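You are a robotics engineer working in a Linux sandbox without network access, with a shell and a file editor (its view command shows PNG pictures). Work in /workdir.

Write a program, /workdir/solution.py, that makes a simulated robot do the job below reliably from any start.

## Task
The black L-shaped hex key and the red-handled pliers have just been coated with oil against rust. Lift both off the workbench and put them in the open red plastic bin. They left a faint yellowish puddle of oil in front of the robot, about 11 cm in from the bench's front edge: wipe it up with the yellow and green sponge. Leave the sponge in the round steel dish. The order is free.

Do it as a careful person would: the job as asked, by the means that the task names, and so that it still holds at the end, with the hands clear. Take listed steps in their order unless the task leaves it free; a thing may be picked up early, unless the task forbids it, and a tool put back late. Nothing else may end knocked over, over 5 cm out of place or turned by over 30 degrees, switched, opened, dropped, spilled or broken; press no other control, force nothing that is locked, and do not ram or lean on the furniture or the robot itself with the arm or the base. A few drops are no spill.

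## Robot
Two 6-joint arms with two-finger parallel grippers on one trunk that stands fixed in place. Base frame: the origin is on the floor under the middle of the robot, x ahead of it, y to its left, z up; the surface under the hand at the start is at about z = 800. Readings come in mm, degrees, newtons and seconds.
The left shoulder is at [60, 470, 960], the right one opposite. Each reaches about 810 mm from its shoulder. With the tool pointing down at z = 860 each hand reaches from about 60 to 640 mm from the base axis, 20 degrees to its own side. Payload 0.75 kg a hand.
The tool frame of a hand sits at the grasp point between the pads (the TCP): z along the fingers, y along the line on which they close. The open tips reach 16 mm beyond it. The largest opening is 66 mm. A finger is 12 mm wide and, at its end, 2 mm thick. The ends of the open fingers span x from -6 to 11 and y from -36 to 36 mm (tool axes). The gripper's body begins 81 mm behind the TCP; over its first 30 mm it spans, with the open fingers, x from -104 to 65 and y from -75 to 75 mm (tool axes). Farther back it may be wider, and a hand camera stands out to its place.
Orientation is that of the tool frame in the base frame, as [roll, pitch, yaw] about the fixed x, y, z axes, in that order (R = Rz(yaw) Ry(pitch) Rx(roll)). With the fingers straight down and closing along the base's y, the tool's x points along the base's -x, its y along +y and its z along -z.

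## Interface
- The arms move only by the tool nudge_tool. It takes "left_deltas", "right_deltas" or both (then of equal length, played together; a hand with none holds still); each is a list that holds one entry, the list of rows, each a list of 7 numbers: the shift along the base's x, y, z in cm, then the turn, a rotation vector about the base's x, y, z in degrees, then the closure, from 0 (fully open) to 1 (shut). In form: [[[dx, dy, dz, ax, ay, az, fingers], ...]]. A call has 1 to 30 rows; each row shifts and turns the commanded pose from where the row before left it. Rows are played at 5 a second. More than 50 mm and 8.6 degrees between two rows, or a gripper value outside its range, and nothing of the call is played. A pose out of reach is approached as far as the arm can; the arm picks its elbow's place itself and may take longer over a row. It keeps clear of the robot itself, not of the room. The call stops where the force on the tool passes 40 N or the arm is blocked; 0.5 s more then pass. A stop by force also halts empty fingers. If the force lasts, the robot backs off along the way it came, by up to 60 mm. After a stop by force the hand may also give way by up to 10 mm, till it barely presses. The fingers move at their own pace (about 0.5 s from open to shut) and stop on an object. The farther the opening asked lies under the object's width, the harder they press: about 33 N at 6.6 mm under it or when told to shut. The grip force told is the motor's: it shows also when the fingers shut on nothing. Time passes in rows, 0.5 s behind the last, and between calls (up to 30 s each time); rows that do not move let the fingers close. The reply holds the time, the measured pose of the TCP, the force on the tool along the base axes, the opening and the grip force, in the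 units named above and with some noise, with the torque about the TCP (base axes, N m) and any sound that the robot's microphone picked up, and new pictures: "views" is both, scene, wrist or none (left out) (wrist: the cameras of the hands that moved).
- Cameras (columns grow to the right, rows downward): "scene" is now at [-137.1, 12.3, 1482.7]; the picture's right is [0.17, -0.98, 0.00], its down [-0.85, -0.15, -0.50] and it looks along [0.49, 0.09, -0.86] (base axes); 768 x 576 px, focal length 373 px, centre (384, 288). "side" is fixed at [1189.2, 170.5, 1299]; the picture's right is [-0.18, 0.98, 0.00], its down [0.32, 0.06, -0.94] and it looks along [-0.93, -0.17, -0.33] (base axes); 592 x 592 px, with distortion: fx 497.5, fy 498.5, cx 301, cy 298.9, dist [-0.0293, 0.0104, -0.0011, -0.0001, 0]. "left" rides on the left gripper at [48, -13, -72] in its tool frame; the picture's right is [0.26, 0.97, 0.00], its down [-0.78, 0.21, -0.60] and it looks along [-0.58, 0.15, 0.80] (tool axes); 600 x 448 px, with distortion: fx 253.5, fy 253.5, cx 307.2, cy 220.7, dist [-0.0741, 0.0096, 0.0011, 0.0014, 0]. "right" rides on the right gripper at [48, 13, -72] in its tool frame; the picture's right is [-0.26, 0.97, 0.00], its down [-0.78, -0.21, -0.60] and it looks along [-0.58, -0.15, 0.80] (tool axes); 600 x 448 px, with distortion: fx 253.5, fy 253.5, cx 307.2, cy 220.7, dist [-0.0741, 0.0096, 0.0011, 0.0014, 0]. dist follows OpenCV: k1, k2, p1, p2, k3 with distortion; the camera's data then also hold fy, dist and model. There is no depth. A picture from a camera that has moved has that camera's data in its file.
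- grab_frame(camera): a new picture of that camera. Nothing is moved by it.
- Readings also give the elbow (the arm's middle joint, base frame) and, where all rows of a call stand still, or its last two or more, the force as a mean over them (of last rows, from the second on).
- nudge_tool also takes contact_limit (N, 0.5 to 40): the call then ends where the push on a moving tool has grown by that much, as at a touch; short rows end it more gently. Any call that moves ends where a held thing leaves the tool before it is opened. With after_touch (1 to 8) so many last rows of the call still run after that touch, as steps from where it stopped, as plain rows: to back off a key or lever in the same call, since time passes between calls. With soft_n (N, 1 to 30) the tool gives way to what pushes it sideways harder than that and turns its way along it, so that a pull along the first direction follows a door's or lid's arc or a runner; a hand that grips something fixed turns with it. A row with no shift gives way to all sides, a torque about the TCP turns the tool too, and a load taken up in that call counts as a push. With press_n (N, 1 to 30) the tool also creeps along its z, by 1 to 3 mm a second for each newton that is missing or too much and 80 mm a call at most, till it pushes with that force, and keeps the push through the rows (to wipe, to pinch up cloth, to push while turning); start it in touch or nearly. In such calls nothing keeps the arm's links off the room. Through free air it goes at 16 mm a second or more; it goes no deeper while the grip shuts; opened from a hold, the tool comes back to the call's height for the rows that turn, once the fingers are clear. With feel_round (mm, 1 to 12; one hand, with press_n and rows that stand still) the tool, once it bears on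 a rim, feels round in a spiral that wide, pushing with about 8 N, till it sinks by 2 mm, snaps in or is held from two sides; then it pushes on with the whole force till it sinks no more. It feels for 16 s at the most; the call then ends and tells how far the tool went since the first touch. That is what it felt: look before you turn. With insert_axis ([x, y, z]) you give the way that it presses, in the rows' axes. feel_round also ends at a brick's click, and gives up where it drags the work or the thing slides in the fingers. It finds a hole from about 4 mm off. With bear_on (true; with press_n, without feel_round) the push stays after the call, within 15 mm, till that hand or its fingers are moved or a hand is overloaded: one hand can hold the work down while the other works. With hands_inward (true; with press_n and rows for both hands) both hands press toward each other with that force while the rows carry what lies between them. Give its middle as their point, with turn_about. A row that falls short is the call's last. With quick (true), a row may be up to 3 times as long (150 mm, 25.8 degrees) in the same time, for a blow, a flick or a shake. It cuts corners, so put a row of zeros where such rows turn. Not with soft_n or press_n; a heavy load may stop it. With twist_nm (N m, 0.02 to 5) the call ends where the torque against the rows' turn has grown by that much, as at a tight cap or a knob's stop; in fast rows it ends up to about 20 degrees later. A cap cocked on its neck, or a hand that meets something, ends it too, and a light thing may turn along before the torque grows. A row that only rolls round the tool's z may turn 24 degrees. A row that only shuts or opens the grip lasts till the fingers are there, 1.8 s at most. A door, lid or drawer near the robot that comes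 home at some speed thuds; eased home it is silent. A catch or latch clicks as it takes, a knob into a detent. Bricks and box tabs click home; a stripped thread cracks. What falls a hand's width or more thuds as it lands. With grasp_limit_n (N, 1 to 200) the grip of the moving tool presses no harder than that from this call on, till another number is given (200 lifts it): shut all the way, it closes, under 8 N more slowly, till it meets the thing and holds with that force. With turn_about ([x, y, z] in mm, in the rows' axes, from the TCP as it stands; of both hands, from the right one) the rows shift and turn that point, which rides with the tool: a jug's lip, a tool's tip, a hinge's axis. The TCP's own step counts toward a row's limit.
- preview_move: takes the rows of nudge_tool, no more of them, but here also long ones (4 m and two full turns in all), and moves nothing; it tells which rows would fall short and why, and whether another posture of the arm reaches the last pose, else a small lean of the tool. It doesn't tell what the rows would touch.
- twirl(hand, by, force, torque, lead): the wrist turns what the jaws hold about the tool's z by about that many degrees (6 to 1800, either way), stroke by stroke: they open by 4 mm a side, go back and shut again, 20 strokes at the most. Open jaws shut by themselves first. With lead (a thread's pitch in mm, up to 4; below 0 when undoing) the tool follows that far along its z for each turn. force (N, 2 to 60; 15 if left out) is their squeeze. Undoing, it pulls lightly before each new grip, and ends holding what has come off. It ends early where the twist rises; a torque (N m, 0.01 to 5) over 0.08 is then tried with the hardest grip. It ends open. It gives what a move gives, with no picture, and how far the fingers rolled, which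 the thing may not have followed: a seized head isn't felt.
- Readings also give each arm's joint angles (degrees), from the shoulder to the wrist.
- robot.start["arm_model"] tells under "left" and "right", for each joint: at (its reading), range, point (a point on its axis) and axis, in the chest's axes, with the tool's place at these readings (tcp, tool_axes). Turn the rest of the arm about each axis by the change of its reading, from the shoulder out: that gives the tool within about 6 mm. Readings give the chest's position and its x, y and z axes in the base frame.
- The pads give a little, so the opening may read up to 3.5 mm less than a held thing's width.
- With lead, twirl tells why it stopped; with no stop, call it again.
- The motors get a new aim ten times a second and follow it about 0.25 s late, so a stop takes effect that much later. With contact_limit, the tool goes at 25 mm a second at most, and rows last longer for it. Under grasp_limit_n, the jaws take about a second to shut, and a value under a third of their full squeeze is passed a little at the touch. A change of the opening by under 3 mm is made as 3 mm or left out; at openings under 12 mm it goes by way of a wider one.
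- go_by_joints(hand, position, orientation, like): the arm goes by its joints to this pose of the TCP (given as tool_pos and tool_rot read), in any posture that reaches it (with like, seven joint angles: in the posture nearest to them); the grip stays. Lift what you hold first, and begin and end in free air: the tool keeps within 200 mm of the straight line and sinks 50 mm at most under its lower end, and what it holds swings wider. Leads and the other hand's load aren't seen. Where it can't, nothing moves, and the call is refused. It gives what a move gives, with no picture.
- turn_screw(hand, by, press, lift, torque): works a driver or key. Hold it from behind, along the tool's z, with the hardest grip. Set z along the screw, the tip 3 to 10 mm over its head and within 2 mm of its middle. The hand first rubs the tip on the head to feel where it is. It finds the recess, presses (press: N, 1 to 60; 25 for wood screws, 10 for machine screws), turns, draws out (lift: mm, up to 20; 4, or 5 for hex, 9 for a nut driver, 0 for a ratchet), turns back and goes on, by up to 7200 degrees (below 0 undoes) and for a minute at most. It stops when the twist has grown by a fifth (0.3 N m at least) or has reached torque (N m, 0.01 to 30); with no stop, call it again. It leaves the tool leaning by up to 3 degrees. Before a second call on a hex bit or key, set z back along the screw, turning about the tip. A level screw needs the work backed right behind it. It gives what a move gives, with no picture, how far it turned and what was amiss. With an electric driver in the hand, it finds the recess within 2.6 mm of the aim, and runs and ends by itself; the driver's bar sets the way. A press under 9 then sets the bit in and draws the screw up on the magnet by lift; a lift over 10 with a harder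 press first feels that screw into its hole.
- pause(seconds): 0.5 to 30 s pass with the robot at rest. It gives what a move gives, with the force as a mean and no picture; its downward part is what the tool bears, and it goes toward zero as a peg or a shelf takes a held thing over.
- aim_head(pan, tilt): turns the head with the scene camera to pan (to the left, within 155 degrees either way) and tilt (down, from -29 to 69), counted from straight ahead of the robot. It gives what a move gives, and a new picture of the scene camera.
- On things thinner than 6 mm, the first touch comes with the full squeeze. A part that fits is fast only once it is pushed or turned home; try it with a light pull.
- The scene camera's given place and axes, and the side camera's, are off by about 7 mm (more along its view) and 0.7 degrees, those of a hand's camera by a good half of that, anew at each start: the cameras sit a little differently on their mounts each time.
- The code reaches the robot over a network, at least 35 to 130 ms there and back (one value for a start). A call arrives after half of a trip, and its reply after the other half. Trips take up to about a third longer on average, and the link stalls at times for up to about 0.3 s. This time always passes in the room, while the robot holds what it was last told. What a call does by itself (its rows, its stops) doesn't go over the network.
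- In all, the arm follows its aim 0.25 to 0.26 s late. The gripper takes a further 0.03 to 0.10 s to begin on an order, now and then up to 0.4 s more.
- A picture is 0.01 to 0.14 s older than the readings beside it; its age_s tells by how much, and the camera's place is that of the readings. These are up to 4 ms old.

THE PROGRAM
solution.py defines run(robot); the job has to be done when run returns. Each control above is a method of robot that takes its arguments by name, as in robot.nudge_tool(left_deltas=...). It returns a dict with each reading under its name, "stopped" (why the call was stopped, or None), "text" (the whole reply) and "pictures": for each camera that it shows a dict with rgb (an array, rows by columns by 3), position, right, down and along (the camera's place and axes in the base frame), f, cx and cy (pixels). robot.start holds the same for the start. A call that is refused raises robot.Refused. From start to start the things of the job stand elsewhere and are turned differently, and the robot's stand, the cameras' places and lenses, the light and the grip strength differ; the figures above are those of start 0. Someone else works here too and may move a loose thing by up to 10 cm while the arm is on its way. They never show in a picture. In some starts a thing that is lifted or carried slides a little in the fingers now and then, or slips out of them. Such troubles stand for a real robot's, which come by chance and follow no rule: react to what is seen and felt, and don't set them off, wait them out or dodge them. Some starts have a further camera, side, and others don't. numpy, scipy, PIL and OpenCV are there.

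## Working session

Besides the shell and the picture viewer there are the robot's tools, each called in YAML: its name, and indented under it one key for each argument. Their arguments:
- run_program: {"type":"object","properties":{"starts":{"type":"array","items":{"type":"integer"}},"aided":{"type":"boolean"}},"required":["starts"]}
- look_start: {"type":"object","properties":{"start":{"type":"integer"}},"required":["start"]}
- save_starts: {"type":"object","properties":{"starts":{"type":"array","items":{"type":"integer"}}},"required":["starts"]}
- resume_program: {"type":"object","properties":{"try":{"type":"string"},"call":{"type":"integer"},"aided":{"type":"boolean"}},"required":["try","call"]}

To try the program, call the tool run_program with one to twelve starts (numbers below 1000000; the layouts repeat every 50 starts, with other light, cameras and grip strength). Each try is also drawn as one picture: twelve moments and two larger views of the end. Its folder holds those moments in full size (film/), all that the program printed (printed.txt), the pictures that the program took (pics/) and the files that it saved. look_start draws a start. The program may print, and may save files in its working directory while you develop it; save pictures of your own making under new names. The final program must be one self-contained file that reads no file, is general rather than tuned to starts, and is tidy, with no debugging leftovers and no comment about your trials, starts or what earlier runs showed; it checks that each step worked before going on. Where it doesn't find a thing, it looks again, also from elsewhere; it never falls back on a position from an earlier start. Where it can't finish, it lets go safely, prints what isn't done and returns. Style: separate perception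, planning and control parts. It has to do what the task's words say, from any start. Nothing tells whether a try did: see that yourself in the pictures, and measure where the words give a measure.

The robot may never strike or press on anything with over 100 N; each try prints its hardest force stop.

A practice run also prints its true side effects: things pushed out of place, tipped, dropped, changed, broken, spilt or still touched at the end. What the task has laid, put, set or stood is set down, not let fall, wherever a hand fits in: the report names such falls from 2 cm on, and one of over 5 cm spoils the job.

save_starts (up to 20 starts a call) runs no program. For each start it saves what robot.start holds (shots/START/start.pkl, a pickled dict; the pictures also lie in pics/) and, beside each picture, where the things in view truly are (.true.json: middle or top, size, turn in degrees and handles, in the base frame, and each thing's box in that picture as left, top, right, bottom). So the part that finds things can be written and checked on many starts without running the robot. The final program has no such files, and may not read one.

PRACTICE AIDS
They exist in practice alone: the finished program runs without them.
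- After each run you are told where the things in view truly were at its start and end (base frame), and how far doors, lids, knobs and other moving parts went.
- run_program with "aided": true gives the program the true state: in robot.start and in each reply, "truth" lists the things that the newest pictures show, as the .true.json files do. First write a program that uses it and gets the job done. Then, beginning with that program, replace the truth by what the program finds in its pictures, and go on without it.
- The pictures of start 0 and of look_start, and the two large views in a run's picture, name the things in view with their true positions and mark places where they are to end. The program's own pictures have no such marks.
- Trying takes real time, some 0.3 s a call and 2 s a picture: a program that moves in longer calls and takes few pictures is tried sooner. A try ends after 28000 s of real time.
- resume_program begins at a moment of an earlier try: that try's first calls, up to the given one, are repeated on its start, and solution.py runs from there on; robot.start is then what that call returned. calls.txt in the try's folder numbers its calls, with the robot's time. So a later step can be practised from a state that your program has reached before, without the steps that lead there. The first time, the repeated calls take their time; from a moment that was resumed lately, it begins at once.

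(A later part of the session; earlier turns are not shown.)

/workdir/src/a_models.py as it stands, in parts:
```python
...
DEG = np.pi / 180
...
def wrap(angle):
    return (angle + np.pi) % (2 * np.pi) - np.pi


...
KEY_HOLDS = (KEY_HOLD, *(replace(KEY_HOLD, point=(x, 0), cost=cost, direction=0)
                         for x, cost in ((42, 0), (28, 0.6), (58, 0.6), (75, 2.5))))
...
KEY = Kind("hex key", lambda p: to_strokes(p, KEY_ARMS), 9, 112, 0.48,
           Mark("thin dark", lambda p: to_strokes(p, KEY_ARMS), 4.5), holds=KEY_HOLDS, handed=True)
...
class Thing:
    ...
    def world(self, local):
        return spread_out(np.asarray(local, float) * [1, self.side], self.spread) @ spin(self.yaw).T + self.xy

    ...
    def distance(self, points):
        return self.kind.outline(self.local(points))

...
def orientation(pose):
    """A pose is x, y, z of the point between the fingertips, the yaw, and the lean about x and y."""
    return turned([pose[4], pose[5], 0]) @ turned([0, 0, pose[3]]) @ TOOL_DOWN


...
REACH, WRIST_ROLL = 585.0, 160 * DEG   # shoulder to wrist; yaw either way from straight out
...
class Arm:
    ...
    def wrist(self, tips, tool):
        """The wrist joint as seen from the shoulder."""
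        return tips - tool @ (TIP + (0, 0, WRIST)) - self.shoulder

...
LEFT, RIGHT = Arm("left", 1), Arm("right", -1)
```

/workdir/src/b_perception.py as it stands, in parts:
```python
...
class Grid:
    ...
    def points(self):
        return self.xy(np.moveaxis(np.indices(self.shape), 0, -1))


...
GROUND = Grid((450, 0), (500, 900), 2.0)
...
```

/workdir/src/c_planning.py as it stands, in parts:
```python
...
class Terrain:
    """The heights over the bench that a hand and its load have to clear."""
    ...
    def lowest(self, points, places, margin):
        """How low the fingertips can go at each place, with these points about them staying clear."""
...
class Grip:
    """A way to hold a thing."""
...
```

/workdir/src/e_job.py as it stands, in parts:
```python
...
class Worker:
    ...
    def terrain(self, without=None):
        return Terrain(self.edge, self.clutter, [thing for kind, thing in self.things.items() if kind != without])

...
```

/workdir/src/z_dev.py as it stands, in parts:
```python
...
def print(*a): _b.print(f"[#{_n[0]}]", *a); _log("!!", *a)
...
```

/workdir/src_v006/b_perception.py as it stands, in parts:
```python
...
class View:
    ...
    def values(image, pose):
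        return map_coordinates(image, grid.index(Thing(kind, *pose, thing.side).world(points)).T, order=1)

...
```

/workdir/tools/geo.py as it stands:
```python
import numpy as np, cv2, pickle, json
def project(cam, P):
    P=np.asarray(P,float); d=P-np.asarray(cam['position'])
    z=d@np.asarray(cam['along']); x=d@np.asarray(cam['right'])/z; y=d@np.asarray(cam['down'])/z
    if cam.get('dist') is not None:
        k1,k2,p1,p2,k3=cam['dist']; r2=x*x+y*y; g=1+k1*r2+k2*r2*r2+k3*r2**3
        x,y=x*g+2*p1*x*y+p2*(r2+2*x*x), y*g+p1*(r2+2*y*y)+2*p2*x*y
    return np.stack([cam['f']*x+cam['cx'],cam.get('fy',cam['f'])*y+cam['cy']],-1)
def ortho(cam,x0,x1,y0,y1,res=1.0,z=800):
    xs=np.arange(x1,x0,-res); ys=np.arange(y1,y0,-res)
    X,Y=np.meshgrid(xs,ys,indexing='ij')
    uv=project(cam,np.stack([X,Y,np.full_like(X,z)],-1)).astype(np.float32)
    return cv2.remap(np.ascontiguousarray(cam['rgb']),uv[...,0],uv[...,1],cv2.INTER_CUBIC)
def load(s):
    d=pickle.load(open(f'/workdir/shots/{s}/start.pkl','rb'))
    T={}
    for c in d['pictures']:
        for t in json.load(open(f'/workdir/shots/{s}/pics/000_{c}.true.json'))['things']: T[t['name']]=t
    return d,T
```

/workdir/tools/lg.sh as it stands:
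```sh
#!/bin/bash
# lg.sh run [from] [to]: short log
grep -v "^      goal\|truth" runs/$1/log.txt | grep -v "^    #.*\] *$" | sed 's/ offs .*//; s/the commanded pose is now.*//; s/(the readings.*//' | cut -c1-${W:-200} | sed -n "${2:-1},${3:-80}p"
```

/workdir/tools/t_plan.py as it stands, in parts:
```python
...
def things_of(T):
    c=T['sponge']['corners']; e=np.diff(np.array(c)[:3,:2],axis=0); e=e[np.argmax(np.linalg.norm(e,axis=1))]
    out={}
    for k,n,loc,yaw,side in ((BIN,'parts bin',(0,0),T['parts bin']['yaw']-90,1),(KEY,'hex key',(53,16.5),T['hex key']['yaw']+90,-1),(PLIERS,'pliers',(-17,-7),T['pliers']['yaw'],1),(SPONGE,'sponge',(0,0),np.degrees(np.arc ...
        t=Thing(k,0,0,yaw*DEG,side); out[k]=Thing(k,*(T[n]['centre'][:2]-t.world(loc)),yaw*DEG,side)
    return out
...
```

```bash
cd /workdir; cat src/b_perception.py
```

```text
# ======================================================================================
# Perception
# ======================================================================================

class Grid:
    """A raster on the bench; rows run along x and columns along y."""

    def __init__(self, middle, half, step):
        half = np.broadcast_to(half, 2)
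        self.step = step
        self.origin = np.array(middle[:2], float) - half
        self.shape = tuple(int(2 * h / step) + 1 for h in half)

    def xy(self, index):
        return self.origin + np.asarray(index) * self.step

    def index(self, xy):
        return (np.asarray(xy)[..., :2] - self.origin) / self.step

    @cached_property
    def points(self):
        return self.xy(np.moveaxis(np.indices(self.shape), 0, -1))


def disc(radius):
    size = 2 * int(round(radius)) + 1
    return cv2.getStructuringElement(cv2.MORPH_ELLIPSE, (size, size))


def blur(image, sigma):
    rows, columns = np.broadcast_to(sigma, 2)
    return cv2.GaussianBlur(image.astype(np.float32), (0, 0), sigmaX=float(columns), sigmaY=float(rows))


def masked_blur(image, mask, sigma):
    return blur(image * mask, sigma) / (blur(mask, sigma) + 1e-4)


def climb(score, start, steps, tolerance=0.02):
    """The nearest maximum of score."""
    start, steps = np.array(start, float), np.array(steps, float)
    simplex = np.vstack([np.zeros(len(start)), np.eye(len(start))])
    found = minimize(lambda x: -score(start + x * steps), simplex[0], method="Nelder-Mead",
                     options={"initial_simplex": simplex, "xatol": tolerance, "fatol": 1e-3})
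    return start + found.x * steps


class View:
    """A picture with its camera. Tones are log(R/G), log(B/G) and log(G), less the wood's."""

    def __init__(self, picture, wood_tone=None):
        self.rgb = np.ascontiguousarray(picture["rgb"])
        self.position = np.array(picture["position"], float)
        axes = np.array([picture["right"], picture["down"], picture["along"]]).T
        self.axes = Rotation.from_matrix(axes).as_matrix()
        self.focal = np.array([picture["f"], picture.get("fy", picture["f"])])
        self.centre = np.array([picture["cx"], picture["cy"]])
        self.distortion = picture.get("dist")
        self.clear = np.ones(self.rgb.shape[:2], np.float32)
        red, green, blue = np.moveaxis(np.log(blur(self.rgb, 0.6) + 4), -1, 0)
        tones = np.dstack([red - green, blue - green, green])
        self.wood_tone = self._wood_tone(tones, wood_tone)
        self.tones = tones - self.wood_tone

    def _wood_tone(self, tones, earlier):
        grid = Grid(ZONE_MIDDLE, (170, 500), 4)
        samples = self.from_above(tones, grid, 0)[self.from_above(self.clear, grid, 0) > 0.99]
        tone = np.array([0.11, -0.38, 4.8], np.float32) if earlier is None else earlier
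        windows = [(0.25, 0.22, 1.1), (0.1, 0.12, 0.6)] if earlier is None else [(0.08, 0.1, 0.6)]
        for window in windows:
            alike = samples[np.all(np.abs(samples - tone) < window, axis=1)]
            if len(alike) > 300:
                tone = np.median(alike, axis=0)
        return tone

    def project(self, points):
        seen = (points - self.position) @ self.axes
        x, y = np.moveaxis(np.clip(seen[..., :2] / np.maximum(seen[..., 2:], 1e-3), -2, 2), -1, 0)
        if self.distortion is not None:
            k1, k2, p1, p2, k3 = self.distortion
            r2 = x * x + y * y
            gain = 1 + r2 * (k1 + r2 * (k2 + r2 * k3))
            x, y = (x * gain + 2 * p1 * x * y + p2 * (r2 + 2 * x * x),
                    y * gain + p1 * (r2 + 2 * y * y) + 2 * p2 * x * y)
        return np.stack([x, y], -1) * self.focal + self.centre

    def from_above(self, image, grid, height):
        """The image resampled on a level plane; zero outside the picture."""
        pixels = self.project(at_height(grid.points, height)).astype(np.float32)
        return cv2.remap(image, pixels[..., 0], pixels[..., 1], cv2.INTER_LINEAR)

    def sample(self, image, points):
        return map_coordinates(image, np.moveaxis(self.project(points), -1, 0)[::-1], order=1)

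    def hide(self, parts, margin):
        """Marks what these convex parts cover as not in view."""
        covered = np.zeros(self.clear.shape, np.uint8)
        for part in parts:
            cv2.fillConvexPoly(covered, cv2.convexHull(self.project(part).round().astype(np.int32)), 1)
        self.clear[cv2.dilate(covered, disc(margin)) > 0] = 0

    @cached_property
    def colours(self):
        """For each colour, how surely each pixel has it."""
        u, v, light = np.moveaxis(self.tones, -1, 0)
        red, green = ramp(u, 0.14, 0.34), ramp(u, -0.18, -0.34) * ramp(v, 0.35, 0.25)
        grey = ramp(v, 0.08, 0.2) * ramp(np.abs(u + 0.1), 0.25, 0.15)
        yellow = ramp(0.2 * np.clip(light, 0, 0.5) - v, 0.12, 0.24) * (1 - green) * (1 - red)
        wood = (np.abs(u) < 0.11) & (v < 0.13) & (v > -0.25) & (light > -0.85) & (light < 0.45)
        return {"red": red, "green": green, "yellow": yellow, "steel": grey, "wood": wood.astype(np.float32)}


# ---- where a hand's camera is --------------------------------------------------------

def wood_grain(view, grid, finest):
    """The bench's grain from above, at even contrast, and where it shows."""
    wood = cv2.morphologyEx(view.colours["wood"], cv2.MORPH_CLOSE, np.ones((2, 2), np.uint8))
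    shows = view.from_above(cv2.erode(wood, np.ones((5, 5), np.uint8)) * view.clear, grid, 0) > 0.99
    light = view.from_above(view.tones[..., 2], grid, 0)
    grain = (masked_blur(light, shows, finest / grid.step) - masked_blur(light, shows, 9 / grid.step)) * shows
    contrast = np.sqrt(masked_blur(grain * grain, shows, 20 / grid.step)) + 0.01
    return np.clip(grain / contrast, -2, 2).astype(np.float32), shows.astype(np.float32)


def match_patches(grain, shows, reference, reference_shows, reach, size=26):
    """For patches of grain: their places, their places in the reference, and the likeness."""
    padded, matches = np.pad(reference, reach), []
    for i, j in product(*(range(0, n - size, size // 2) for n in grain.shape)):
        patch, mask = grain[i:i + size, j:j + size], shows[i:i + size, j:j + size]
        if mask.mean() < 0.5 or reference_shows[i:i + size, j:j + size].mean() < 0.5:
            continue
        area = padded[i:i + size + 2 * reach, j:j + size + 2 * reach]
        energy = np.maximum(cv2.matchTemplate(area * area, mask, cv2.TM_CCORR), 0.2 * size * size)
        like = cv2.matchTemplate(area, patch, cv2.TM_CCORR) / np.sqrt((patch * patch).sum() * energy + 1e-6)
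        u, v = np.unravel_index(like.argmax(), like.shape)
        if like[u, v] > 0.3 and 0 < u < 2 * reach and 0 < v < 2 * reach:
            fine = [(a - c) / (2 * (a - 2 * b + c) - 1e-9) for a, b, c in (like[u - 1:u + 2, v], like[u, v - 1:v + 2])]
            place = np.argwhere(mask).mean(0) + (i, j)
            matches.append([*place, *(place + (u - reach, v - reach) + fine), like[u, v]])
    matches = np.array(matches).reshape(-1, 5)
    return matches[:, :2], matches[:, 2:4], matches[:, 4]


def register(view, reference, doubt, doubt_angle):
    """Corrects the view's camera so that its wood grain lies on the reference's. False if it can't."""
    position, axes = view.position, view.axes
    height = position[2] - BENCH
    grid = Grid(position + axes[:, 2] * height * 0.6, min(300, 1.3 * height + 40), 2.0)
    known = wood_grain(reference, grid, 1.5)
    change, agree = np.zeros(6), np.zeros(0, bool)
    for reach, scales in ((2 * doubt + 2 * doubt_angle * height, (12, 6, 3)), (12, (4, 2)), (6, (1.5,))):
        here, there, likeness = match_patches(*wood_grain(view, grid, 2.2), *known, int(reach / grid.step))
        if len(here) < 10:
            agree = np.zeros(0, bool)
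            break
        rays = (at_height(grid.xy(here), 0) - view.position) @ view.axes @ axes.T

        def misses(x):
            start, ways = position + x[:3], rays @ turned(x[3:]).T
            return start[:2] + ways[:, :2] * ((BENCH - start[2]) / ways[:, 2:]) - grid.xy(there)

        def residuals(x, scale):
            miss = misses(x)
            square = (miss * miss).sum(1) + 1e-9
            weight = 2 * likeness * np.sqrt(np.log1p(square / scale ** 2) / square)
            return np.r_[(miss * weight[:, None]).ravel(), x[:3] / doubt, x[3:] / doubt_angle]

        for scale in scales:
            change = least_squares(residuals, change, args=(scale,), method="lm", max_nfev=200,
                                   x_scale=[5, 5, 5, 0.03, 0.03, 0.03]).x
        view.position, view.axes = position + change[:3], turned(change[3:]) @ axes
        agree = (np.linalg.norm(misses(change), axis=1) < 2.5) & (likeness > 0.55)
    if agree.sum() >= 14 and agree.mean() > 0.55:
        return True
    view.position, view.axes = position, axes
    return False


def camera_offset(view, tcp, tool, sign):
    """How far a hand's camera sits from its nominal place (tool axes), by the open fingertips.

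    Returns the offset and how crisply the fingertips showed."""
    outline = TIP_OUTLINE * [1, sign, 1]
    share = np.linspace(0.1, 0.9, 9)[:, None]
    bright = np.log(blur(view.rgb.max(2), 0.8) + 10)

    def contrast(image, offset):
        pixels = view.project((outline - offset) @ tool.T + tcp)
        starts, ways = pixels[:, :-1, None], np.diff(pixels, axis=1)[:, :, None]
        outward = ways[..., ::-1] * [1, -1] / np.linalg.norm(ways, axis=-1, keepdims=True)
        outward *= 1.5 * sign * np.array([1, -1])[:, None, None, None]
        outer, inner = (map_coordinates(image, np.moveaxis(starts + ways * share + s * outward, -1, 0)[::-1], order=1)
                        for s in (1, -1))
        return np.clip(outer - inner, -1, 1.5).mean()

    soft = blur(bright, 2)
    offset = max(corners(span(-9, 9, 1.5), span(-7.5, 7.5, 1.5), span(-9, 9, 3)), key=lambda o: contrast(soft, o))
    for image in (soft, bright):
        offset = climb(lambda o: contrast(image, o), offset, (1, 1, 1))
    return offset, contrast(bright, offset)


# ---- where the things are ------------------------------------------------------------

@lru_cache(None)
def template(mark, radius):
    """Points in and round a mark, with weights that sum to 1/2 and to -1/2."""
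    axis = span(-radius - mark.rim, radius + mark.rim, 1.5)
    points = np.stack(np.meshgrid(axis, axis), -1).reshape(-1, 2)
    depth = mark.outline(points)
    inside, around = (depth < 0) & (depth > -mark.hollow), (depth > 0) & (depth < mark.rim)
    weights = inside / inside.sum() / 2 - around / around.sum() / 2
    return points[inside | around], weights[inside | around]


def evidence(view, mark, grid, floor):
    """From above: 1 where the mark's colour shows and -1 where another does; and what is in view."""
    height = floor + mark.height
    clear = (view.from_above(view.clear, grid, height) > 0.99).astype(np.float32)
    if mark.colour == "thin dark":
        red_light = view.from_above(view.tones[..., 0] + view.tones[..., 2], grid, height)
        darker = cv2.morphologyEx(red_light, cv2.MORPH_BLACKHAT, disc(10 / grid.step))
        grey = view.from_above(view.colours["steel"], grid, height)
        off_platform = grid.points[..., 0] > PLATFORM_EDGE + 35
        has = (ramp(darker + 0.4 * grey, 0.3, 0.8) * off_platform).astype(np.float32)
    else:
        has = view.from_above(view.colours[mark.colour], grid, height)
    return (2 * has - 1) * clear, clear


def refine_flat(view, thing):
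    """The best fit of a flat mark close to where the thing is thought to lie.

    What the part in view leaves open stays as it was."""
    kind = thing.kind
    grid = Grid(thing.xy, kind.radius + 40, 1.0)
    points, weights = template(kind.mark, kind.radius)
    sharp, seen = evidence(view, kind.mark, grid, thing.floor)
    inside = weights > 0

    def placed(pose):
        return Thing(kind, *pose[:3], thing.side, thing.floor, np.clip(pose[3], 0, PLIERS_SPREAD) * kind.hinged)

    def fit(image, pose):
        cells = grid.index(placed(pose).world(points)).T
        has, shows = (map_coordinates(layer, cells, order=1) for layer in (image, seen))
        shares = [has[part].sum() / max(shows[part].sum(), 0.15 * part.sum()) for part in (inside, ~inside)]
        return (shares[0] - shares[1]) / 2, shows[inside].mean()

    def score(image, pose):
        return fit(image, pose)[0] - (placed(pose).shift_from(thing) / 80) ** 2 - 1e-3 * abs(pose[3] - thing.spread)

    pose = (thing.x, thing.y, thing.yaw, thing.spread)
    for image, step in ((blur(sharp, 2.5), 3), (blur(sharp, 0.8), 1)):
        pose = climb(lambda p: score(image, p), pose, (step, step, step * DEG, 2 * step * DEG), 0.05)
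    match, visible = fit(sharp, pose)
    return replace(placed(pose), match=match, visible=visible)


def find_flat(view, kind, middle, half, floor):
    """The best fit of a flat mark anywhere in an area."""
    grid = Grid(middle, np.add(half, 40), 3.0)
    image, _ = evidence(view, kind.mark, grid, floor)
    points, weights = template(kind.mark, kind.radius)
    size = 2 * int((kind.radius + kind.mark.rim + 10) / grid.step) + 1
    peaks = []
    for yaw, side, spread in product(np.arange(0, kind.symmetry, 5 * DEG) if kind.symmetry else [0.0],
                                     (1, -1) if kind.handed else (1,),
                                     np.linspace(0, PLIERS_SPREAD, 4 if kind.hinged else 1)):
        shape, kernel = Thing(kind, 0, 0, yaw, side, floor, spread), np.zeros((size, size), np.float32)
        np.add.at(kernel, tuple(np.round(shape.world(points) / grid.step).astype(int).T + size // 2), weights)
        score = cv2.filter2D(image, -1, kernel, borderType=cv2.BORDER_CONSTANT)
        best = np.unravel_index(score.argmax(), score.shape)
        x, y = grid.xy(best)
        peaks.append((score[best], replace(shape, x=x, y=y)))
    rivals = []
    for _, thing in sorted(peaks, key=lambda peak: -peak[0]):
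        if len(rivals) < 3 and all(thing.shift_from(other) > 40 for other in rivals):
            rivals.append(thing)
    return max((refine_flat(view, thing) for thing in rivals), key=lambda t: t.match * t.visible)


def refine_solid(view, thing, doubt=80.0, size=200):
    """The best fit of a thing's coloured silhouette within about doubt of where it is thought to lie."""
    colours = [colour for colour, _ in thing.kind.blocks]
    pixels = view.project(np.vstack(thing.solids()))
    zoom = size / (1.5 * np.ptp(pixels, axis=0).max() + 1)
    origin = (pixels.min(0) + pixels.max(0) - size / zoom) / 2
    to_window = np.array([[zoom, 0, -zoom * origin[0]], [0, zoom, -zoom * origin[1]]])
    clear = cv2.warpAffine(view.clear, to_window, (size, size))
    has = {colour: cv2.warpAffine(view.colours[colour], to_window, (size, size)) * clear for colour in colours}

    def placed(pose):
        return replace(thing, x=pose[0], y=pose[1], yaw=pose[2])

    def fit(pose):
        """Agreeing less disagreeing pixels, those in view, and all of the silhouette."""
        parts, drawn = placed(pose).solids(), np.zeros((size, size), np.uint8)
        outward = parts[-1].mean(0) - parts[0].mean(0)
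        face = max(parts[0] @ outward)
        for i in range(len(parts))[::1 if view.position @ outward > face else -1]:
            outline = cv2.convexHull(np.round((view.project(parts[i]) - origin) * zoom * 16).astype(np.int32))
            cv2.fillConvexPoly(drawn, outline, 1 + colours.index(colours[i]), shift=4)
        agreeing, in_view = sum(has[c][drawn == 1 + colours.index(c)].sum() for c in has), clear[drawn > 0].sum()
        return 2 * agreeing - in_view, in_view, np.count_nonzero(drawn)

    pose = (thing.x, thing.y, thing.yaw)
    area = fit(pose)[2] + 1
    for step in (doubt / 12, 2.0):
        pose = climb(lambda p: fit(p)[0] / area - (placed(p).shift_from(thing) / doubt) ** 2 / 2,
                     pose, (step, step, step / thing.kind.radius), 0.15)
    balance, in_view, area = fit(pose)
    return replace(placed(pose), match=balance / max(in_view, sum(has.values()).sum(), 1), visible=in_view / (area + 1))


def find_solid(view, kind, middle, half, floor):
    """The best fit of a silhouette, in any posture, to the largest patches of its colours."""
    grid = Grid(middle, half, 4.0)
    coloured = sum(view.colours[colour] for colour in dict(kind.blocks)) * view.clear
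    patches = cv2.morphologyEx((view.from_above(coloured, grid, floor + kind.height / 2) > 0.5).astype(np.uint8),
                               cv2.MORPH_OPEN, disc(kind.radius / 30))
    _, _, stats, middles = cv2.connectedComponentsWithStats(patches)
    places = grid.xy(middles[1 + np.argsort(-stats[1:, cv2.CC_STAT_AREA])[:2], ::-1])
    fits = [refine_solid(view, Thing(posture, *place, yaw, floor=floor), 240, 80) for place, posture, yaw in
            product(places, SPONGE_POSTURES if kind == SPONGE else [kind], np.arange(0, 2 * np.pi, 45 * DEG))
            if yaw < posture.symmetry or kind is BIN]
    best = sorted(fits, key=lambda t: -t.match * t.visible)[:3]
    return max((refine_solid(view, thing) for thing in best), key=lambda t: t.match * t.visible, default=None)


def refine(view, thing):
    return (refine_solid if thing.kind.blocks else refine_flat)(view, thing)


def find(view, kind, middle=ZONE_MIDDLE, half=ZONE_HALF, floor=0.0):
    """The thing in an area, or None if nothing there is enough like it."""
    thing = (find_solid if kind.blocks else find_flat)(view, kind, middle, half, floor)
    return thing if thing and thing.match * np.sqrt(thing.visible) > kind.least_match else None


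def track(view, known, middle=ZONE_MIDDLE, half=ZONE_HALF):
    """A known thing as this view shows it; known if its place isn't in view, None if it is gone."""
    near, other = refine(view, known), find(view, known.kind, middle, half, known.floor)
    hidden = near.visible < 0.2
    if other and other.shift_from(near) > 5 and (hidden or other.match > near.match + 0.1):
        return other
    return known if hidden else near if near.match > 0.7 * known.kind.least_match else None


def follow_up(view, kind, known):
    """Where the thing is by the head camera: known as long as the view doesn't contradict it."""
    seen = track(view, known) if known else find(view, kind)
    return known if known and seen and seen.shift_from(known) < 12 else seen


def shows_in_bin(view, kind, box):
    """Whether this view, from above, shows the tool lying in the bin."""
    seen = find(view, PLIERS_ON_RED if kind is PLIERS else kind, box.xy, 90, BIN_FLOOR + 2)
    return bool(seen) and box.distance(seen.world((45, 0))) < -8


SPONGE_BIAS = 1.3    # a hand's camera sees the sponge this much too far to the camera's own side


def sponge_area(view):
    return (view.colours["green"] + view.colours["yellow"]).sum()


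# ---- the oil -------------------------------------------------------------------------

OIL = Grid((430, 0), (230, 400), 2.0)
OIL_MIDDLE = np.array([380.0, 0.0])   # in front of the robot
FAINTEST_OIL = 0.024


def widened(mask, by):
    return cv2.dilate(mask.astype(np.uint8), disc(by / OIL.step)) > 0


def oil_film(views, things):
    """How much yellower than the rest of its plank the bare bench is."""
    red, blue, light = np.moveaxis(np.mean([view.from_above(view.tones, OIL, 0) for view in views], axis=0), -1, 0)
    bare = np.min([view.from_above(view.colours["wood"] * view.clear, OIL, 0) for view in views], axis=0) > 0.99
    for thing in things:
        bare &= thing.distance(OIL.points) > thing.kind.height / 6
    bare = cv2.erode(bare.astype(np.uint8), disc(1)) > 0
    bare &= masked_blur(light, bare, 3) > masked_blur(light, bare, 40) - 0.3    # not in shadow
    bare &= masked_blur(red, bare, 3) < masked_blur(red, bare, 40) + 0.025     # nor lit by something red
    blue, film = masked_blur(blue, bare, 1.2), np.zeros(OIL.shape)
    for _ in range(3):
        film = masked_blur(blue, bare & (film < 0.015), (2, 25)) - blue
    return cv2.morphologyEx(film * bare, cv2.MORPH_OPEN, disc(2))


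def find_puddle(film, sources):
    """The strongest patch of film, by preference where the things lay that dripped, and how strong it is."""
    likely = 0.5 * ramp(np.linalg.norm(OIL.points - OIL_MIDDLE, axis=-1), 300, 150)
    for thing in sources:
        likely = np.maximum(likely, ramp(thing.distance(OIL.points), 120, 20))
    peak = np.unravel_index((blur(film, 8) * likely).argmax(), OIL.shape)
    distance = np.linalg.norm(OIL.points - OIL.xy(peak), axis=-1)
    strength = np.percentile(film[distance < 20], 75)
    oily = ((film > 0.4 * strength) & (distance < 70)) | (distance < 20)
    _, labels = cv2.connectedComponents(widened(oily, 6).astype(np.uint8))
    return labels == labels[peak], strength


def oil_left(film, puddle, strength):
    """Where film still shows in and round the puddle; specks don't count."""
    oily = (film > max(0.35 * strength, FAINTEST_OIL)) & widened(puddle, 15)
    return cv2.morphologyEx(oily.astype(np.uint8), cv2.MORPH_OPEN, disc(2)) > 0


# ---- the bench and what else stands on it --------------------------------------------

GROUND = Grid((450, 0), (500, 900), 2.0)


def front_edge(view):
    """The x of the bench's front edge, where its top gives way to something darker."""
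    grid = Grid((300, 0), (140, 300), 2.0)
    light = view.from_above(view.tones[..., 2], grid, 0)
    profile = np.ma.median(np.ma.array(light, mask=view.from_above(view.clear, grid, 0) < 0.99), axis=1).filled(0)
    dark = np.convolve(profile < np.median(profile[-40:]) - 0.25, np.ones(5), "valid") == 5
    return grid.xy((np.flatnonzero(dark).max(initial=0) + 4, 0))[0]


def map_clutter(view, edge):
    """The most that can stand on the bench, from all that isn't wood."""
    coarse = Grid(GROUND.xy(np.array(GROUND.shape) // 2), (500, 900), 4.0)
    x, y = np.moveaxis(coarse.points, -1, 0)
    other = view.clear * (1 - view.colours["wood"]) * (view.tones[..., 2] < 0.3)
    other = cv2.morphologyEx(cv2.morphologyEx(other, cv2.MORPH_OPEN, disc(2)), cv2.MORPH_CLOSE, disc(5))
    standing = (x > edge + 25) & ((np.abs(y) < ZONE_HALF[1]) | (x > ZONE_MIDDLE[0]))
    heights = PLATFORM_HEIGHT * (x < PLATFORM_EDGE)
    for height in range(0, 300, 10):
        standing &= view.from_above(other, coarse, height) > 0.5
        heights += 10 * standing
    return cv2.resize(heights.astype(np.float32), GROUND.shape[::-1], interpolation=cv2.INTER_NEAREST)
```

```bash
cd /workdir; ls runs | tail -30; ls shots | tr '\n' ' '; tools/lg.sh 010_start24 1 30; time python3 tools/t_plan.py 24 10 2 3
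```

```text
004_start0
005_start0
006_start1
006_start10
006_start11
006_start2
006_start3
006_start4
007_start2
008_start2
009_start1
009_start2
009_start3
009_start4
010_start10
010_start12
010_start2
010_start24
010_start25
010_start3
011_start2
012_start2
013_start12
013_start2
014_start12
014_start2
014_start25
014_start3
015_start2
016_start2
0 1 10 11 12 13 14 15 16 17 18 19 2 20 21 22 23 24 25 26 27 28 29 3 4 5 6 7 8 9   survey #4 moved=True bin(379.2,147.8,300.4,1 m0.96 v1.00) sponge0(345.9,-328.9,20.4,1 m0.85 v1.00) dish(510.3,-316.8,-1.2,1 m0.75 v1.00) pliers(465.9,-131.2,186.5,1 s0 m0.74 v1.00) hex key(536.2,24.
  edge 276.0
!! Looking again: the hex key can't be reached.
  track bin(379.2,147.8,300.4,1 m0.96 v1.00) -> bin(379.4,147.5,300.3,1 m0.96 v1.00)
  track sponge0(345.9,-328.9,20.4,1 m0.85 v1.00) -> sponge0(345.9,-329.1,19.2,1 m0.85 v1.00)
  track dish(510.3,-316.8,-1.2,1 m0.75 v1.00) -> dish(510.3,-316.8,-4.7,1 m0.74 v1.00)
  track pliers(465.9,-131.2,186.5,1 s0 m0.74 v1.00) -> pliers(465.9,-131.6,186.9,1 s0 m0.74 v1.00)
  track hex key(536.2,24.6,46.6,-1 m0.84 v0.84) -> hex key(536.3,24.7,46.7,-1 m0.84 v0.84)
  survey #6 moved=False 
!! Looking again: the hex key can't be reached.
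  track bin(379.2,147.8,300.4,1 m0.96 v1.00) -> bin(378.3,147.5,300.5,1 m0.96 v1.00)
  track sponge0(345.9,-328.9,20.4,1 m0.85 v1.00) -> sponge0(345.7,-329.0,20.2,1 m0.85 v1.00)
  track dish(510.3,-316.8,-1.2,1 m0.75 v1.00) -> dish(510.2,-316.9,-1.7,1 m0.75 v1.00)
  track pliers(465.9,-131.2,186.5,1 s0 m0.74 v1.00) -> pliers(466.0,-131.6,186.9,1 s0 m0.74 v1.00)
  track hex key(536.2,24.6,46.6,-1 m0.84 v0.84) -> hex key(536.3,24.7,46.7,-1 m0.83 v0.84)
  survey #7 moved=False 
!! Looking again: the hex key can't be reached.
  track bin(379.2,147.8,300.4,1 m0.96 v1.00) -> bin(378.3,147.5,300.5,1 m0.96 v1.00)
  track sponge0(345.9,-328.9,20.4,1 m0.85 v1.00) -> sponge0(346.2,-328.8,19.6,1 m0.85 v1.00)
  track dish(510.3,-316.8,-1.2,1 m0.75 v1.00) -> dish(510.1,-316.7,-1.4,1 m0.74 v1.00)
  track pliers(465.9,-131.2,186.5,1 s0 m0.74 v1.00) -> pliers(466.1,-131.6,187.0,1 s0 m0.74 v1.00)
  track hex key(536.2,24.6,46.6,-1 m0.84 v0.84) -> hex key(536.3,24.7,46.7,-1 m0.83 v0.84)
  survey #8 moved=False 
TAKE right pliers at (-14, 0) turn 180 lean -8 roll 0 open 66 cost 22.1 [ 479.8 -129.6  800.7] [366.5   0.9  -7.9]
  track bin(379.2,147.8,300.4,1 m0.96 v1.00) -> bin(378.3,147.5,300.5,1 m0.96 v1.00)
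  track sponge0(345.9,-328.9,20.4,1 m0.85 v1.00) -> sponge0(345.4,-328.7,19.8,1 m0.86 v1.00)
  track dish(510.3,-316.8,-1.2,1 m0.75 v1.00) -> dish(507.3,-314.2,1.7,1 m0.87 v0.78)
  track pliers(465.9,-131.2,186.5,1 s0 m0.74 v1.00) -> pliers(465.9,-131.7,187.0,1 s1 m0.72 v0.65)
  track hex key(536.2,24.6,46.6,-1 m0.84 v0.84) -> hex key(536.3,24.6,46.7,-1 m0.83 v0.84)
  survey #10 moved=False 
24 | l (58, 0) t0 l0 r-16 o38 c10.4 -> 4.6 bin [360. 179. 829.] [61.  9. -5.] 2s | r (-27, 0) t180 l0 r0 o66 c0.6 -> 21.5 relay [374. -83. 800.] [300.   0.   0.] 2s | r (0, 0) t180 l-16 r0 o66 c0.8 wipe 0.6 dish 0.5 0s
10 | l (58, 0) t0 l-16 r0 o38 c2.7 -> 4.8 bin [320. 138. 810.] [289.  -7. -11.] 2s | r (-27, 0) t180 l0 r0 o66 c0.0 -> 19.2 relay [314. -43. 800.] [300.   0.   0.] 1s | r (0, 0) t0 l-8 r0 o66 c0.2 wipe 1.1 dish 0.5 0s
 2 | l (28, 0) t180 l16 r8 o38 c3.5 -> 5.5 bin [355. 280. 829.] [11. -8. -2.] 8s | r (-27, 0) t0 l0 r0 o66 c0.0 -> 18.6 relay [307. -26. 800.] [105.   0.   0.] 3s | r (0, 0) t180 l0 r0 o66 c0.0 wipe 0.0 dish 0.5 0s
 3 | r (75, 0) t180 l-16 r8 o38 c7.1 -> 13.4 bin [397.  38. 851.] [196.  10.  -7.] 1s | r (-27, 0) t0 l-8 r0 o66 c0.7 -> 21.2 bin [372.  80. 851.] [-89.  20.   0.] 1s | r (0, 0) t0 l-16 r0 o66 c1.3 wipe 1.0 dish 0.5 0s
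real	0m21.813s
user	0m21.777s
sys	0m0.132s
```

look_start:
  start: 24

```text
t: 0.0
left_tool_pos: [284.8, 58.3, 1110.5]
left_tool_rot: [179.4, -0.3, 180.0]
left_ft_force: [1.2, -0.6, 0.0]
left_torque: [0.02, 0.04, 0.01]
left_width: 65.9
left_gripper_force: 0.0
left_joint angles: [61.4, 28.2, 0.0, 39.5, 0.0, 113.0, 61.3]
left_elbow: [153.1, 299.8, 1196.2]
right_tool_pos: [314.9, -276.0, 1112.9]
right_tool_rot: [-179.8, -0.3, 180.0]
right_ft_force: [-0.4, 0.2, 1.1]
right_torque: [-0.02, 0.02, -0.01]
right_width: 65.9
right_gripper_force: 0.1
right_joint angles: [37.2, -6.4, 0.0, 87.2, 0.1, 99.6, 37.2]
right_elbow: [80.0, -453.8, 1265.1]
chest position: [-0.1, -0.2, 959.7]
chest axes: [[1.0, 0.0, 0.0], [0.0, 1.0, 0.0], [0.0, 0.0, 1.0]]
head pan, tilt: [5.2, 55.0]
pictures: runs/017_start24/pics/000_scene.png, runs/017_start24/pics/000_right.png, runs/017_start24/pics/000_left.png, runs/017_start24/pics/000_side.png
```

View /workdir/runs/017_start24/pics/000_scene.png

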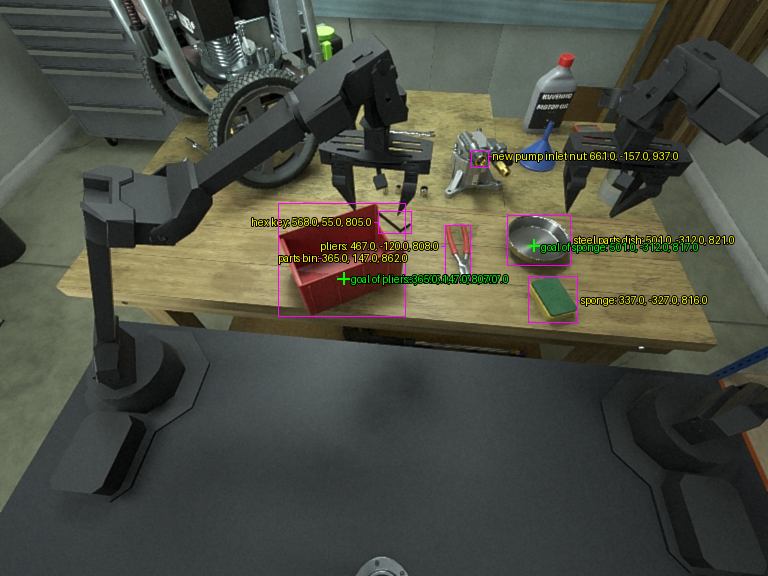

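View /workdir/runs/017_start24/pics/000_side.png

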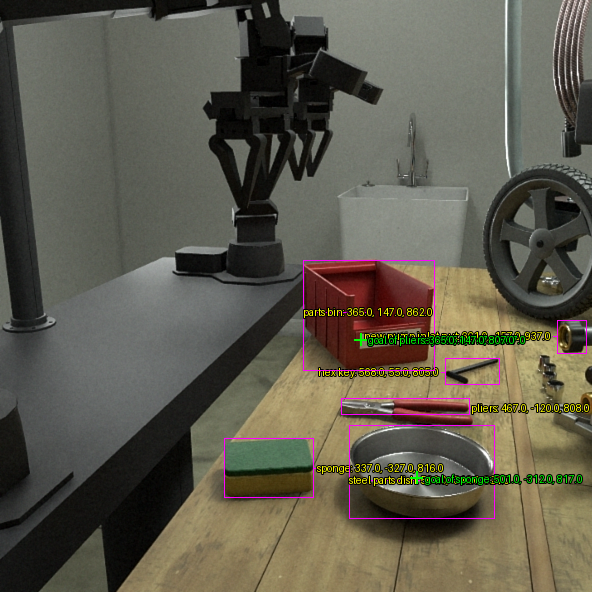

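```bash
cd /workdir; cat tools/geo.py | head -30; cat > tools/t_key.py <<'E'
import sys,time
sys.path.insert(0,'tools')
from t_plan import *
d,T=load(24); th=things_of(T)
print({k.name:(round(t.x),round(t.y),round(t.yaw/DEG)) for k,t in th.items()})
am=d['arm_model']['left']
for j in am['joints'] if 'joints' in am else am: print(j)
for dx in (0,15):
    things={k:replace(t,x=t.x+dx) for k,t in th.items()}
    key=things.pop(KEY); terrain=Terrain(276,np.zeros(GROUND.shape,np.float32),things.values())
    rows=[]
    for arm in (LEFT,RIGHT):
      for hold in KEY_HOLDS+(replace(KEY_HOLDS[1],point=(92,0)),):
        for half,lean,roll,skew in product((0,np.pi),range(-40,41,8),range(-24,25,8),(-30,-15,0,15,30)):
            g=Grip(KEY,key.side,hold,hold.direction+half+skew*DEG,lean*DEG,roll*DEG,38)
            pose=g.pose(key)
            w=arm.wrist(pose[:3],orientation(pose)); st=np.linalg.norm(w)
            if st>605: continue
            pts=g.points(arm,False)@orientation(pose).T
            m=max([m for m in (4,8,14,24) if terrain.lowest(pts,pose[None,:2],m)[0]<=pose[2]+1.5],default=0)
            if m: rows.append((arm.name,hold.point,round(half/DEG),lean,roll,skew,round(st),m,round(abs(wrap(pose[3]-np.arctan2(w[1],w[0])))/DEG)))
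    print(dx,len(rows))
    for r in sorted(rows,key=lambda r:(r[3]/18)**2+(r[4]/8)**2+(r[5]/15)**2+max(r[6]-560,0)/8+{4:4,8:2,14:.5,24:0}[r[7]])[:25]: print(r)
E
python3 tools/t_key.py
```

```text
import numpy as np, cv2, pickle, json
def project(cam, P):
    P=np.asarray(P,float); d=P-np.asarray(cam['position'])
    z=d@np.asarray(cam['along']); x=d@np.asarray(cam['right'])/z; y=d@np.asarray(cam['down'])/z
    if cam.get('dist') is not None:
        k1,k2,p1,p2,k3=cam['dist']; r2=x*x+y*y; g=1+k1*r2+k2*r2*r2+k3*r2**3
        x,y=x*g+2*p1*x*y+p2*(r2+2*x*x), y*g+p1*(r2+2*y*y)+2*p2*x*y
    return np.stack([cam['f']*x+cam['cx'],cam.get('fy',cam['f'])*y+cam['cy']],-1)
def ortho(cam,x0,x1,y0,y1,res=1.0,z=800):
    xs=np.arange(x1,x0,-res); ys=np.arange(y1,y0,-res)
    X,Y=np.meshgrid(xs,ys,indexing='ij')
    uv=project(cam,np.stack([X,Y,np.full_like(X,z)],-1)).astype(np.float32)
    return cv2.remap(np.ascontiguousarray(cam['rgb']),uv[...,0],uv[...,1],cv2.INTER_CUBIC)
def load(s):
    d=pickle.load(open(f'/workdir/shots/{s}/start.pkl','rb'))
    T={}
    for c in d['pictures']:
        for t in json.load(open(f'/workdir/shots/{s}/pics/000_{c}.true.json'))['things']: T[t['name']]=t
    return d,T
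{'bin': (365, 147, -59), 'hex key': (520, 27, 47), 'pliers': (451, -129, -173), 'sponge': (337, -327, -159), 'dish': (501, -312, 0)}
at
range
point
axis
slides
tcp
tool_axes
0 439
('left', (92, 0), 0, -8, -16, 0, 584, 24, 84)
('left', (92, 0), 0, 0, -16, 0, 587, 24, 82)
('left', (92, 0), 0, -16, -8, -15, 598, 24, 72)
('left', (75, 0), 0, 0, -16, 0, 585, 14, 83)
('left', (92, 0), 0, -16, -16, -15, 571, 14, 71)
('right', (28, 0), 180, 40, 0, 15, 570, 14, 162)
('left', (75, 0), 0, 8, -16, 0, 589, 24, 80)
('left', (58, 0), 0, 8, -16, 0, 587, 14, 82)
('left', (75, 0), 0, -8, -16, -15, 579, 14, 69)
('left', (92, 0), 0, 8, -16, 15, 583, 24, 95)
('left', (92, 0), 0, 8, -16, 0, 592, 24, 79)
('left', (92, 0), 0, -8, -16, -15, 581, 14, 68)
('left', (92, 0), 0, 16, -16, 15, 581, 24, 92)
('left', (92, 0), 180, -16, 16, 15, 581, 24, 87)
('left', (75, 0), 0, 16, -16, 15, 578, 14, 94)
('left', (75, 0), 180, -16, 16, 15, 578, 14, 85)
('right', (28, 0), 180, 40, -8, 0, 565, 8, 178)
('left', (92, 0), 180, -8, 16, 15, 584, 14, 84)
('left', (92, 0), 0, 0, -16, 15, 586, 14, 98)
('left', (58, 0), 0, 16, -16, 0, 592, 24, 79)
('left', (58, 0), 0, 16, -8, 15, 604, 14, 95)
('left', (58, 0), 0, 0, -16, 0, 583, 8, 85)
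('left', (58, 0), 0, 24, -16, 15, 573, 14, 93)
('left', (75, 0), 0, 24, -16, 15, 577, 24, 91)
('left', (75, 0), 180, -24, 16, 15, 577, 24, 88)
15 318
('left', (75, 0), 0, 0, -16, 0, 597, 24, 82)
('left', (92, 0), 0, -8, -16, 0, 596, 24, 84)
('left', (92, 0), 0, 0, -16, 0, 600, 24, 81)
('left', (92, 0), 0, -16, -16, -15, 582, 14, 70)
('right', (28, 0), 180, 40, 0, 15, 581, 14, 161)
('left', (75, 0), 0, 8, -16, 0, 602, 24, 80)
('left', (75, 0), 0, 16, -16, 15, 590, 24, 93)
('left', (58, 0), 0, 8, -16, 0, 599, 14, 81)
('left', (75, 0), 0, -8, -16, -15, 591, 14, 69)
('left', (92, 0), 0, 8, -16, 15, 595, 24, 94)
('left', (75, 0), 0, 8, -16, 15, 593, 14, 96)
('left', (92, 0), 0, -8, -16, -15, 593, 14, 67)
('right', (28, 0), 180, 40, -8, 0, 576, 8, 176)
('left', (92, 0), 0, 16, -16, 15, 594, 24, 92)
('left', (92, 0), 180, -16, 16, 15, 594, 24, 88)
('left', (75, 0), 180, -16, 16, 15, 591, 14, 86)
('left', (92, 0), 180, -8, 16, 15, 596, 14, 85)
('left', (92, 0), 0, 0, -16, 15, 598, 14, 97)
('left', (58, 0), 0, 16, -16, 0, 604, 24, 78)
('left', (58, 0), 0, 0, -16, 0, 595, 8, 84)
('left', (75, 0), 0, -16, -16, -15, 581, 8, 71)
('left', (75, 0), 0, -8, -16, 0, 594, 8, 85)
('left', (58, 0), 0, 0, -16, -15, 600, 14, 68)
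('left', (58, 0), 0, 24, -16, 15, 586, 14, 92)
('left', (75, 0), 0, 24, -16, 15, 590, 24, 90)
```

```bash
cd /workdir; python3 - <<'E'
import sys
sys.path.insert(0,'tools')
from geo import *
np.set_printoptions(precision=1,suppress=True,linewidth=200)
d,T=load(24)
for k,v in d['arm_model']['left'].items(): print(k,np.array(v).tolist())
for s in range(30):
    d,T=load(s); k=T['hex key']; b=T['parts bin']
    print(s,k['centre'],k['yaw'],b['centre'],b['yaw'],[round(float(np.linalg.norm(np.array(k['centre'][:2])-(60,sg*470)))) for sg in (1,-1)])
E
grep -h "look .* shift" runs/010_start24/log.txt | head -12 | cut -c1-200
```

```text
at [61.4, 28.17, 0.0, 39.54, -0.01, 113.01, 61.33]
range [[-175.0, 175.0], [-104.0, 70.0], [0.0, 0.0], [2.0, 178.0], [-175.0, 175.0], [-105.0, 126.0], [-175.0, 175.0]]
point [[60.0, 470.0, -48.0], [60.0, 470.0, 0.0], [60.0, 470.0, 0.0], [152.9, 299.6, 236.4], [241.5, 137.1, 312.2], [285.8, 55.9, 350.2], [285.2, 57.0, 245.5]]
axis [[0.0, 0.0, -1.0], [0.878, 0.4786, 0.0], [0.0, 0.0, 0.0], [0.878, 0.4786, 0.0], [-0.4429, 0.8124, -0.3794], [0.878, 0.4787, 0.0002], [0.0058, -0.011, 0.9999]]
slides [False, False, False, False, False, False, False]
tcp [284.7, 58.1, 150.5]
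tool_axes [[-1.0, 0.0003, 0.005], [0.0004, 0.9999, 0.011], [-0.005, 0.011, -0.9999]]
0 [459.0, 33.0, 805.0] -124.0 [370.0, 309.0, 862.0] 174.0 [592, 642]
1 [411.0, 142.0, 805.0] 86.0 [357.0, 303.0, 862.0] 6.0 [480, 706]
2 [522.0, 24.0, 805.0] -90.0 [342.0, 278.0, 862.0] -19.0 [642, 676]
3 [547.0, -36.0, 805.0] 121.0 [372.0, 80.0, 862.0] 1.0 [702, 652]
4 [478.0, 5.0, 805.0] -142.0 [381.0, 199.0, 862.0] 179.0 [625, 633]
5 [511.0, 56.0, 805.0] 7.0 [332.0, 294.0, 862.0] -74.0 [612, 693]
6 [532.0, 11.0, 805.0] 67.0 [374.0, 221.0, 862.0] -121.0 [658, 674]
7 [469.0, -7.0, 805.0] -100.0 [312.0, 201.0, 862.0] -27.0 [628, 618]
8 [446.0, 52.0, 805.0] 137.0 [334.0, 322.0, 862.0] 26.0 [569, 649]
9 [474.0, 19.0, 805.0] 156.0 [320.0, 312.0, 862.0] 80.0 [612, 641]
10 [524.0, 73.0, 805.0] -116.0 [309.0, 146.0, 862.0] 79.0 [611, 714]
11 [604.0, 101.0, 805.0] -15.0 [331.0, 234.0, 862.0] 177.0 [657, 789]
12 [509.0, 100.0, 805.0] 64.0 [300.0, 151.0, 862.0] 6.0 [582, 726]
13 [505.0, 9.0, 805.0] 96.0 [360.0, 191.0, 862.0] -38.0 [641, 654]
14 [454.0, 89.0, 805.0] 6.0 [335.0, 251.0, 862.0] 88.0 [548, 684]
15 [407.0, 33.0, 805.0] 88.0 [365.0, 290.0, 862.0] 169.0 [558, 611]
16 [487.0, 134.0, 805.0] -81.0 [302.0, 235.0, 862.0] 18.0 [543, 740]
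17 [580.0, 108.0, 805.0] 23.0 [385.0, 246.0, 862.0] 33.0 [634, 777]
18 [567.0, 48.0, 805.0] 119.0 [370.0, 237.0, 862.0] -123.0 [660, 725]
19 [459.0, 14.0, 805.0] 131.0 [282.0, 261.0, 862.0] 7.0 [606, 627]
20 [469.0, 81.0, 805.0] -19.0 [316.0, 296.0, 862.0] -122.0 [564, 686]
21 [460.0, 25.0, 805.0] -77.0 [332.0, 170.0, 862.0] -82.0 [598, 636]
22 [479.0, -14.0, 805.0] -176.0 [315.0, 304.0, 862.0] -1.0 [640, 619]
23 [465.0, 105.0, 805.0] 117.0 [364.0, 319.0, 862.0] -89.0 [545, 703]
24 [568.0, 55.0, 805.0] -43.0 [365.0, 147.0, 862.0] 31.0 [656, 731]
25 [525.0, 41.0, 805.0] -173.0 [426.0, 263.0, 862.0] 54.0 [633, 691]
26 [568.0, 15.0, 805.0] -1.0 [349.0, 279.0, 862.0] -172.0 [682, 702]
27 [533.0, 1.0, 805.0] 4.0 [355.0, 202.0, 862.0] -6.0 [666, 668]
28 [469.0, 92.0, 805.0] -46.0 [333.0, 285.0, 862.0] -101.0 [557, 695]
29 [483.0, 79.0, 805.0] 13.0 [381.0, 328.0, 862.0] 42.0 [576, 693]
  look right ok=True shift [10.6 -1.2  1.5] twist [ 2.2  0.2 -3.2] pose [ 486.1 -134.7  902.1] [ 3.   2.1 -8.8] offs [array([-1.2, -2.1, -2.1])]
  look right ok=True shift [10.7 -0.  -1.5] twist [ 1.9 -0.6 -3.5] pose [ 478.8 -128.6  857.8] [ 6.4  0.6 -8.6] offs [array([-1. , -2.4, -2.6])]
  look right ok=True shift [12.1 -0.7 -1.1] twist [ 1.8 -0.3 -3.4] pose [ 479.2 -129.   831.7] [ 6.9  0.9 -7.5] offs [array([-0.7, -2.3, -2.5])]
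  look right ok=True shift [10.9  0.   0.9] twist [ 1.4  0.4 -3.1] pose [ 414.3 -101.6  908.7] [48.9  0.9  2. ] offs [array([-1.3, -2.4, -2.4])]
  look right ok=True shift [11.1 -0.9  0.1] twist [ 1.6  0.5 -3.1] pose [ 414.3 -106.1  859.6] [49.7  0.1 -0.1] offs [array([-1.7, -2.4, -2.1])]
  look right ok=True shift [11.  -1.  -0.7] twist [ 1.6  0.2 -3.3] pose [ 414.3 -105.7  830.3] [50.1  0.2 -0.2] offs [array([-1.7, -2.4, -2.1])]
  look right ok=True shift [ 6.4  0.1 -1.8] twist [ 1.8 -1.5 -3.6] pose [364.7 -70.8 885.3] [-45.5   1.   -0.2] offs [array([-1.7, -2.4, -2.1])]
  look left ok=True shift [11.9 -2.5  1.7] twist [ 1.  -1.6 -2.9] pose [401.3 -90.8 955.4] [-48.4 -21.1 -19.6] offs [array([0.4, 1.5, 1.3])]
  look left ok=True shift [12.9 -1.1  1.7] twist [ 0.5 -1.  -3.5] pose [398.9 -92.9 862.2] [-45.6 -18.1 -16.1] offs [array([0.4, 1.4, 1.8])]
  look left ok=True shift [14.2 -0.8 -0.2] twist [ 0.1 -1.5 -4. ] pose [397.9 -94.3 828.3] [-46.7 -18.1 -17. ] offs [array([0.6, 1.5, 1.2])]
  look left ok=True shift [15.5  0.7 -1.7] twist [-0.3 -0.9 -3.4] pose [ 375.6  159.1 1016.7] [-58.3  -2.7   1.3] offs [array([0.6, 1.5, 1.2])]
  look left ok=True shift [16.  -1.7  0.2] twist [-0.  -0.5 -3.2] pose [380.3 148.5 978.6] [-59.3  -0.5  -0.2] offs [array([0.6, 1.5, 1.2])]
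```

```bash
cd /workdir; cat > tools/t_mc.py <<'E'
import sys,time
sys.path.insert(0,'tools')
from t_plan import *
rng=np.random.default_rng(1)
def feasible(key,terrain,holds,leans,rolls,skews,reach=585):
    best=0
    gs=sorted(product(holds,(0,np.pi),leans,rolls,skews),key=lambda g:(g[2]/18)**2+(g[3]/8)**2+(g[4]/15)**2+g[0].cost)
    for hold,half,lean,roll,skew in gs:
      for arm in (LEFT,RIGHT):
        g=Grip(KEY,key.side,hold,hold.direction+half+skew*DEG,lean*DEG,roll*DEG,24)
        pose=g.pose(key); tool=orientation(pose)
        w=arm.wrist(pose[:3],tool)
        if np.linalg.norm(w)>reach or abs(wrap(pose[3]-np.arctan2(w[1],w[0])))>WRIST_ROLL: continue
        pts=g.points(arm,False)@tool.T
        for m in (4,8,14):
            if m>best:
                if terrain.lowest(pts,pose[None,:2],m)[0]<=pose[2]+1.5: best=m
                else: break
        if best==14: return best
    return best
H2=KEY_HOLDS+(replace(KEY_HOLDS[1],point=(92,0)),)
opts={'now':(KEY_HOLDS,range(-32,33,8),range(-16,17,8),(0,)),
 'h92+l40':(H2,range(-40,41,8),range(-16,17,8),(0,)),
 '+r24':(H2,range(-40,41,8),range(-24,25,8),(0,)),
 '+skew':(H2,range(-40,41,8),range(-16,17,8),(0,-20,20)),
 '+both':(H2,range(-48,49,8),range(-24,25,8),(0,-20,20))}
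res={k:[] for k in opts}
for s in range(30):
    d,T=load(s); th=things_of(T)
    for v in range(6):
        sh=rng.normal(0,(10,6))
        things={k:replace(t,x=t.x+sh[0],y=t.y+sh[1]) for k,t in th.items()}
        key0=things.pop(KEY)
        for _ in range(100):
            key=key0
            if v>=2:
                a=rng.uniform(0,7); r=rng.uniform(30,100)
                key=replace(key0,x=key0.x+r*np.cos(a),y=key0.y+r*np.sin(a),yaw=key0.yaw+rng.uniform(-.5,.5))
            fp=key.world(KEY.footprint)
            if v<2 or (all(t.distance(fp).min()>15 for t in things.values()) and fp[:,0].max()<660 and fp[:,0].min()>300): break
        terrain=Terrain(276,np.zeros(GROUND.shape,np.float32),things.values())
        r={k:feasible(key,terrain,*o) for k,o in opts.items()}
        for k in r: res[k].append(r[k])
        if min(r.values())<14: print(s,v,key.world((53,16)).round(),r,flush=True)
for k,r in res.items(): print(k,{m:r.count(m) for m in (0,4,8,14)})
E
time python3 tools/t_mc.py
```

```text
24 0 [585.  53.] {'now': 0, 'h92+l40': 8, '+r24': 14, '+skew': 14, '+both': 14}
24 1 [578.  51.] {'now': 0, 'h92+l40': 14, '+r24': 14, '+skew': 14, '+both': 14}
24 4 [600.  38.] {'now': 0, 'h92+l40': 14, '+r24': 14, '+skew': 14, '+both': 14}
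25 4 [536.  91.] {'now': 4, 'h92+l40': 14, '+r24': 14, '+skew': 14, '+both': 14}
now {0: 3, 4: 1, 8: 0, 14: 176}
h92+l40 {0: 0, 4: 0, 8: 1, 14: 179}
+r24 {0: 0, 4: 0, 8: 0, 14: 180}
+skew {0: 0, 4: 0, 8: 0, 14: 180}
+both {0: 0, 4: 0, 8: 0, 14: 180}
real	0m10.000s
user	0m10.100s
sys	0m0.080s
```

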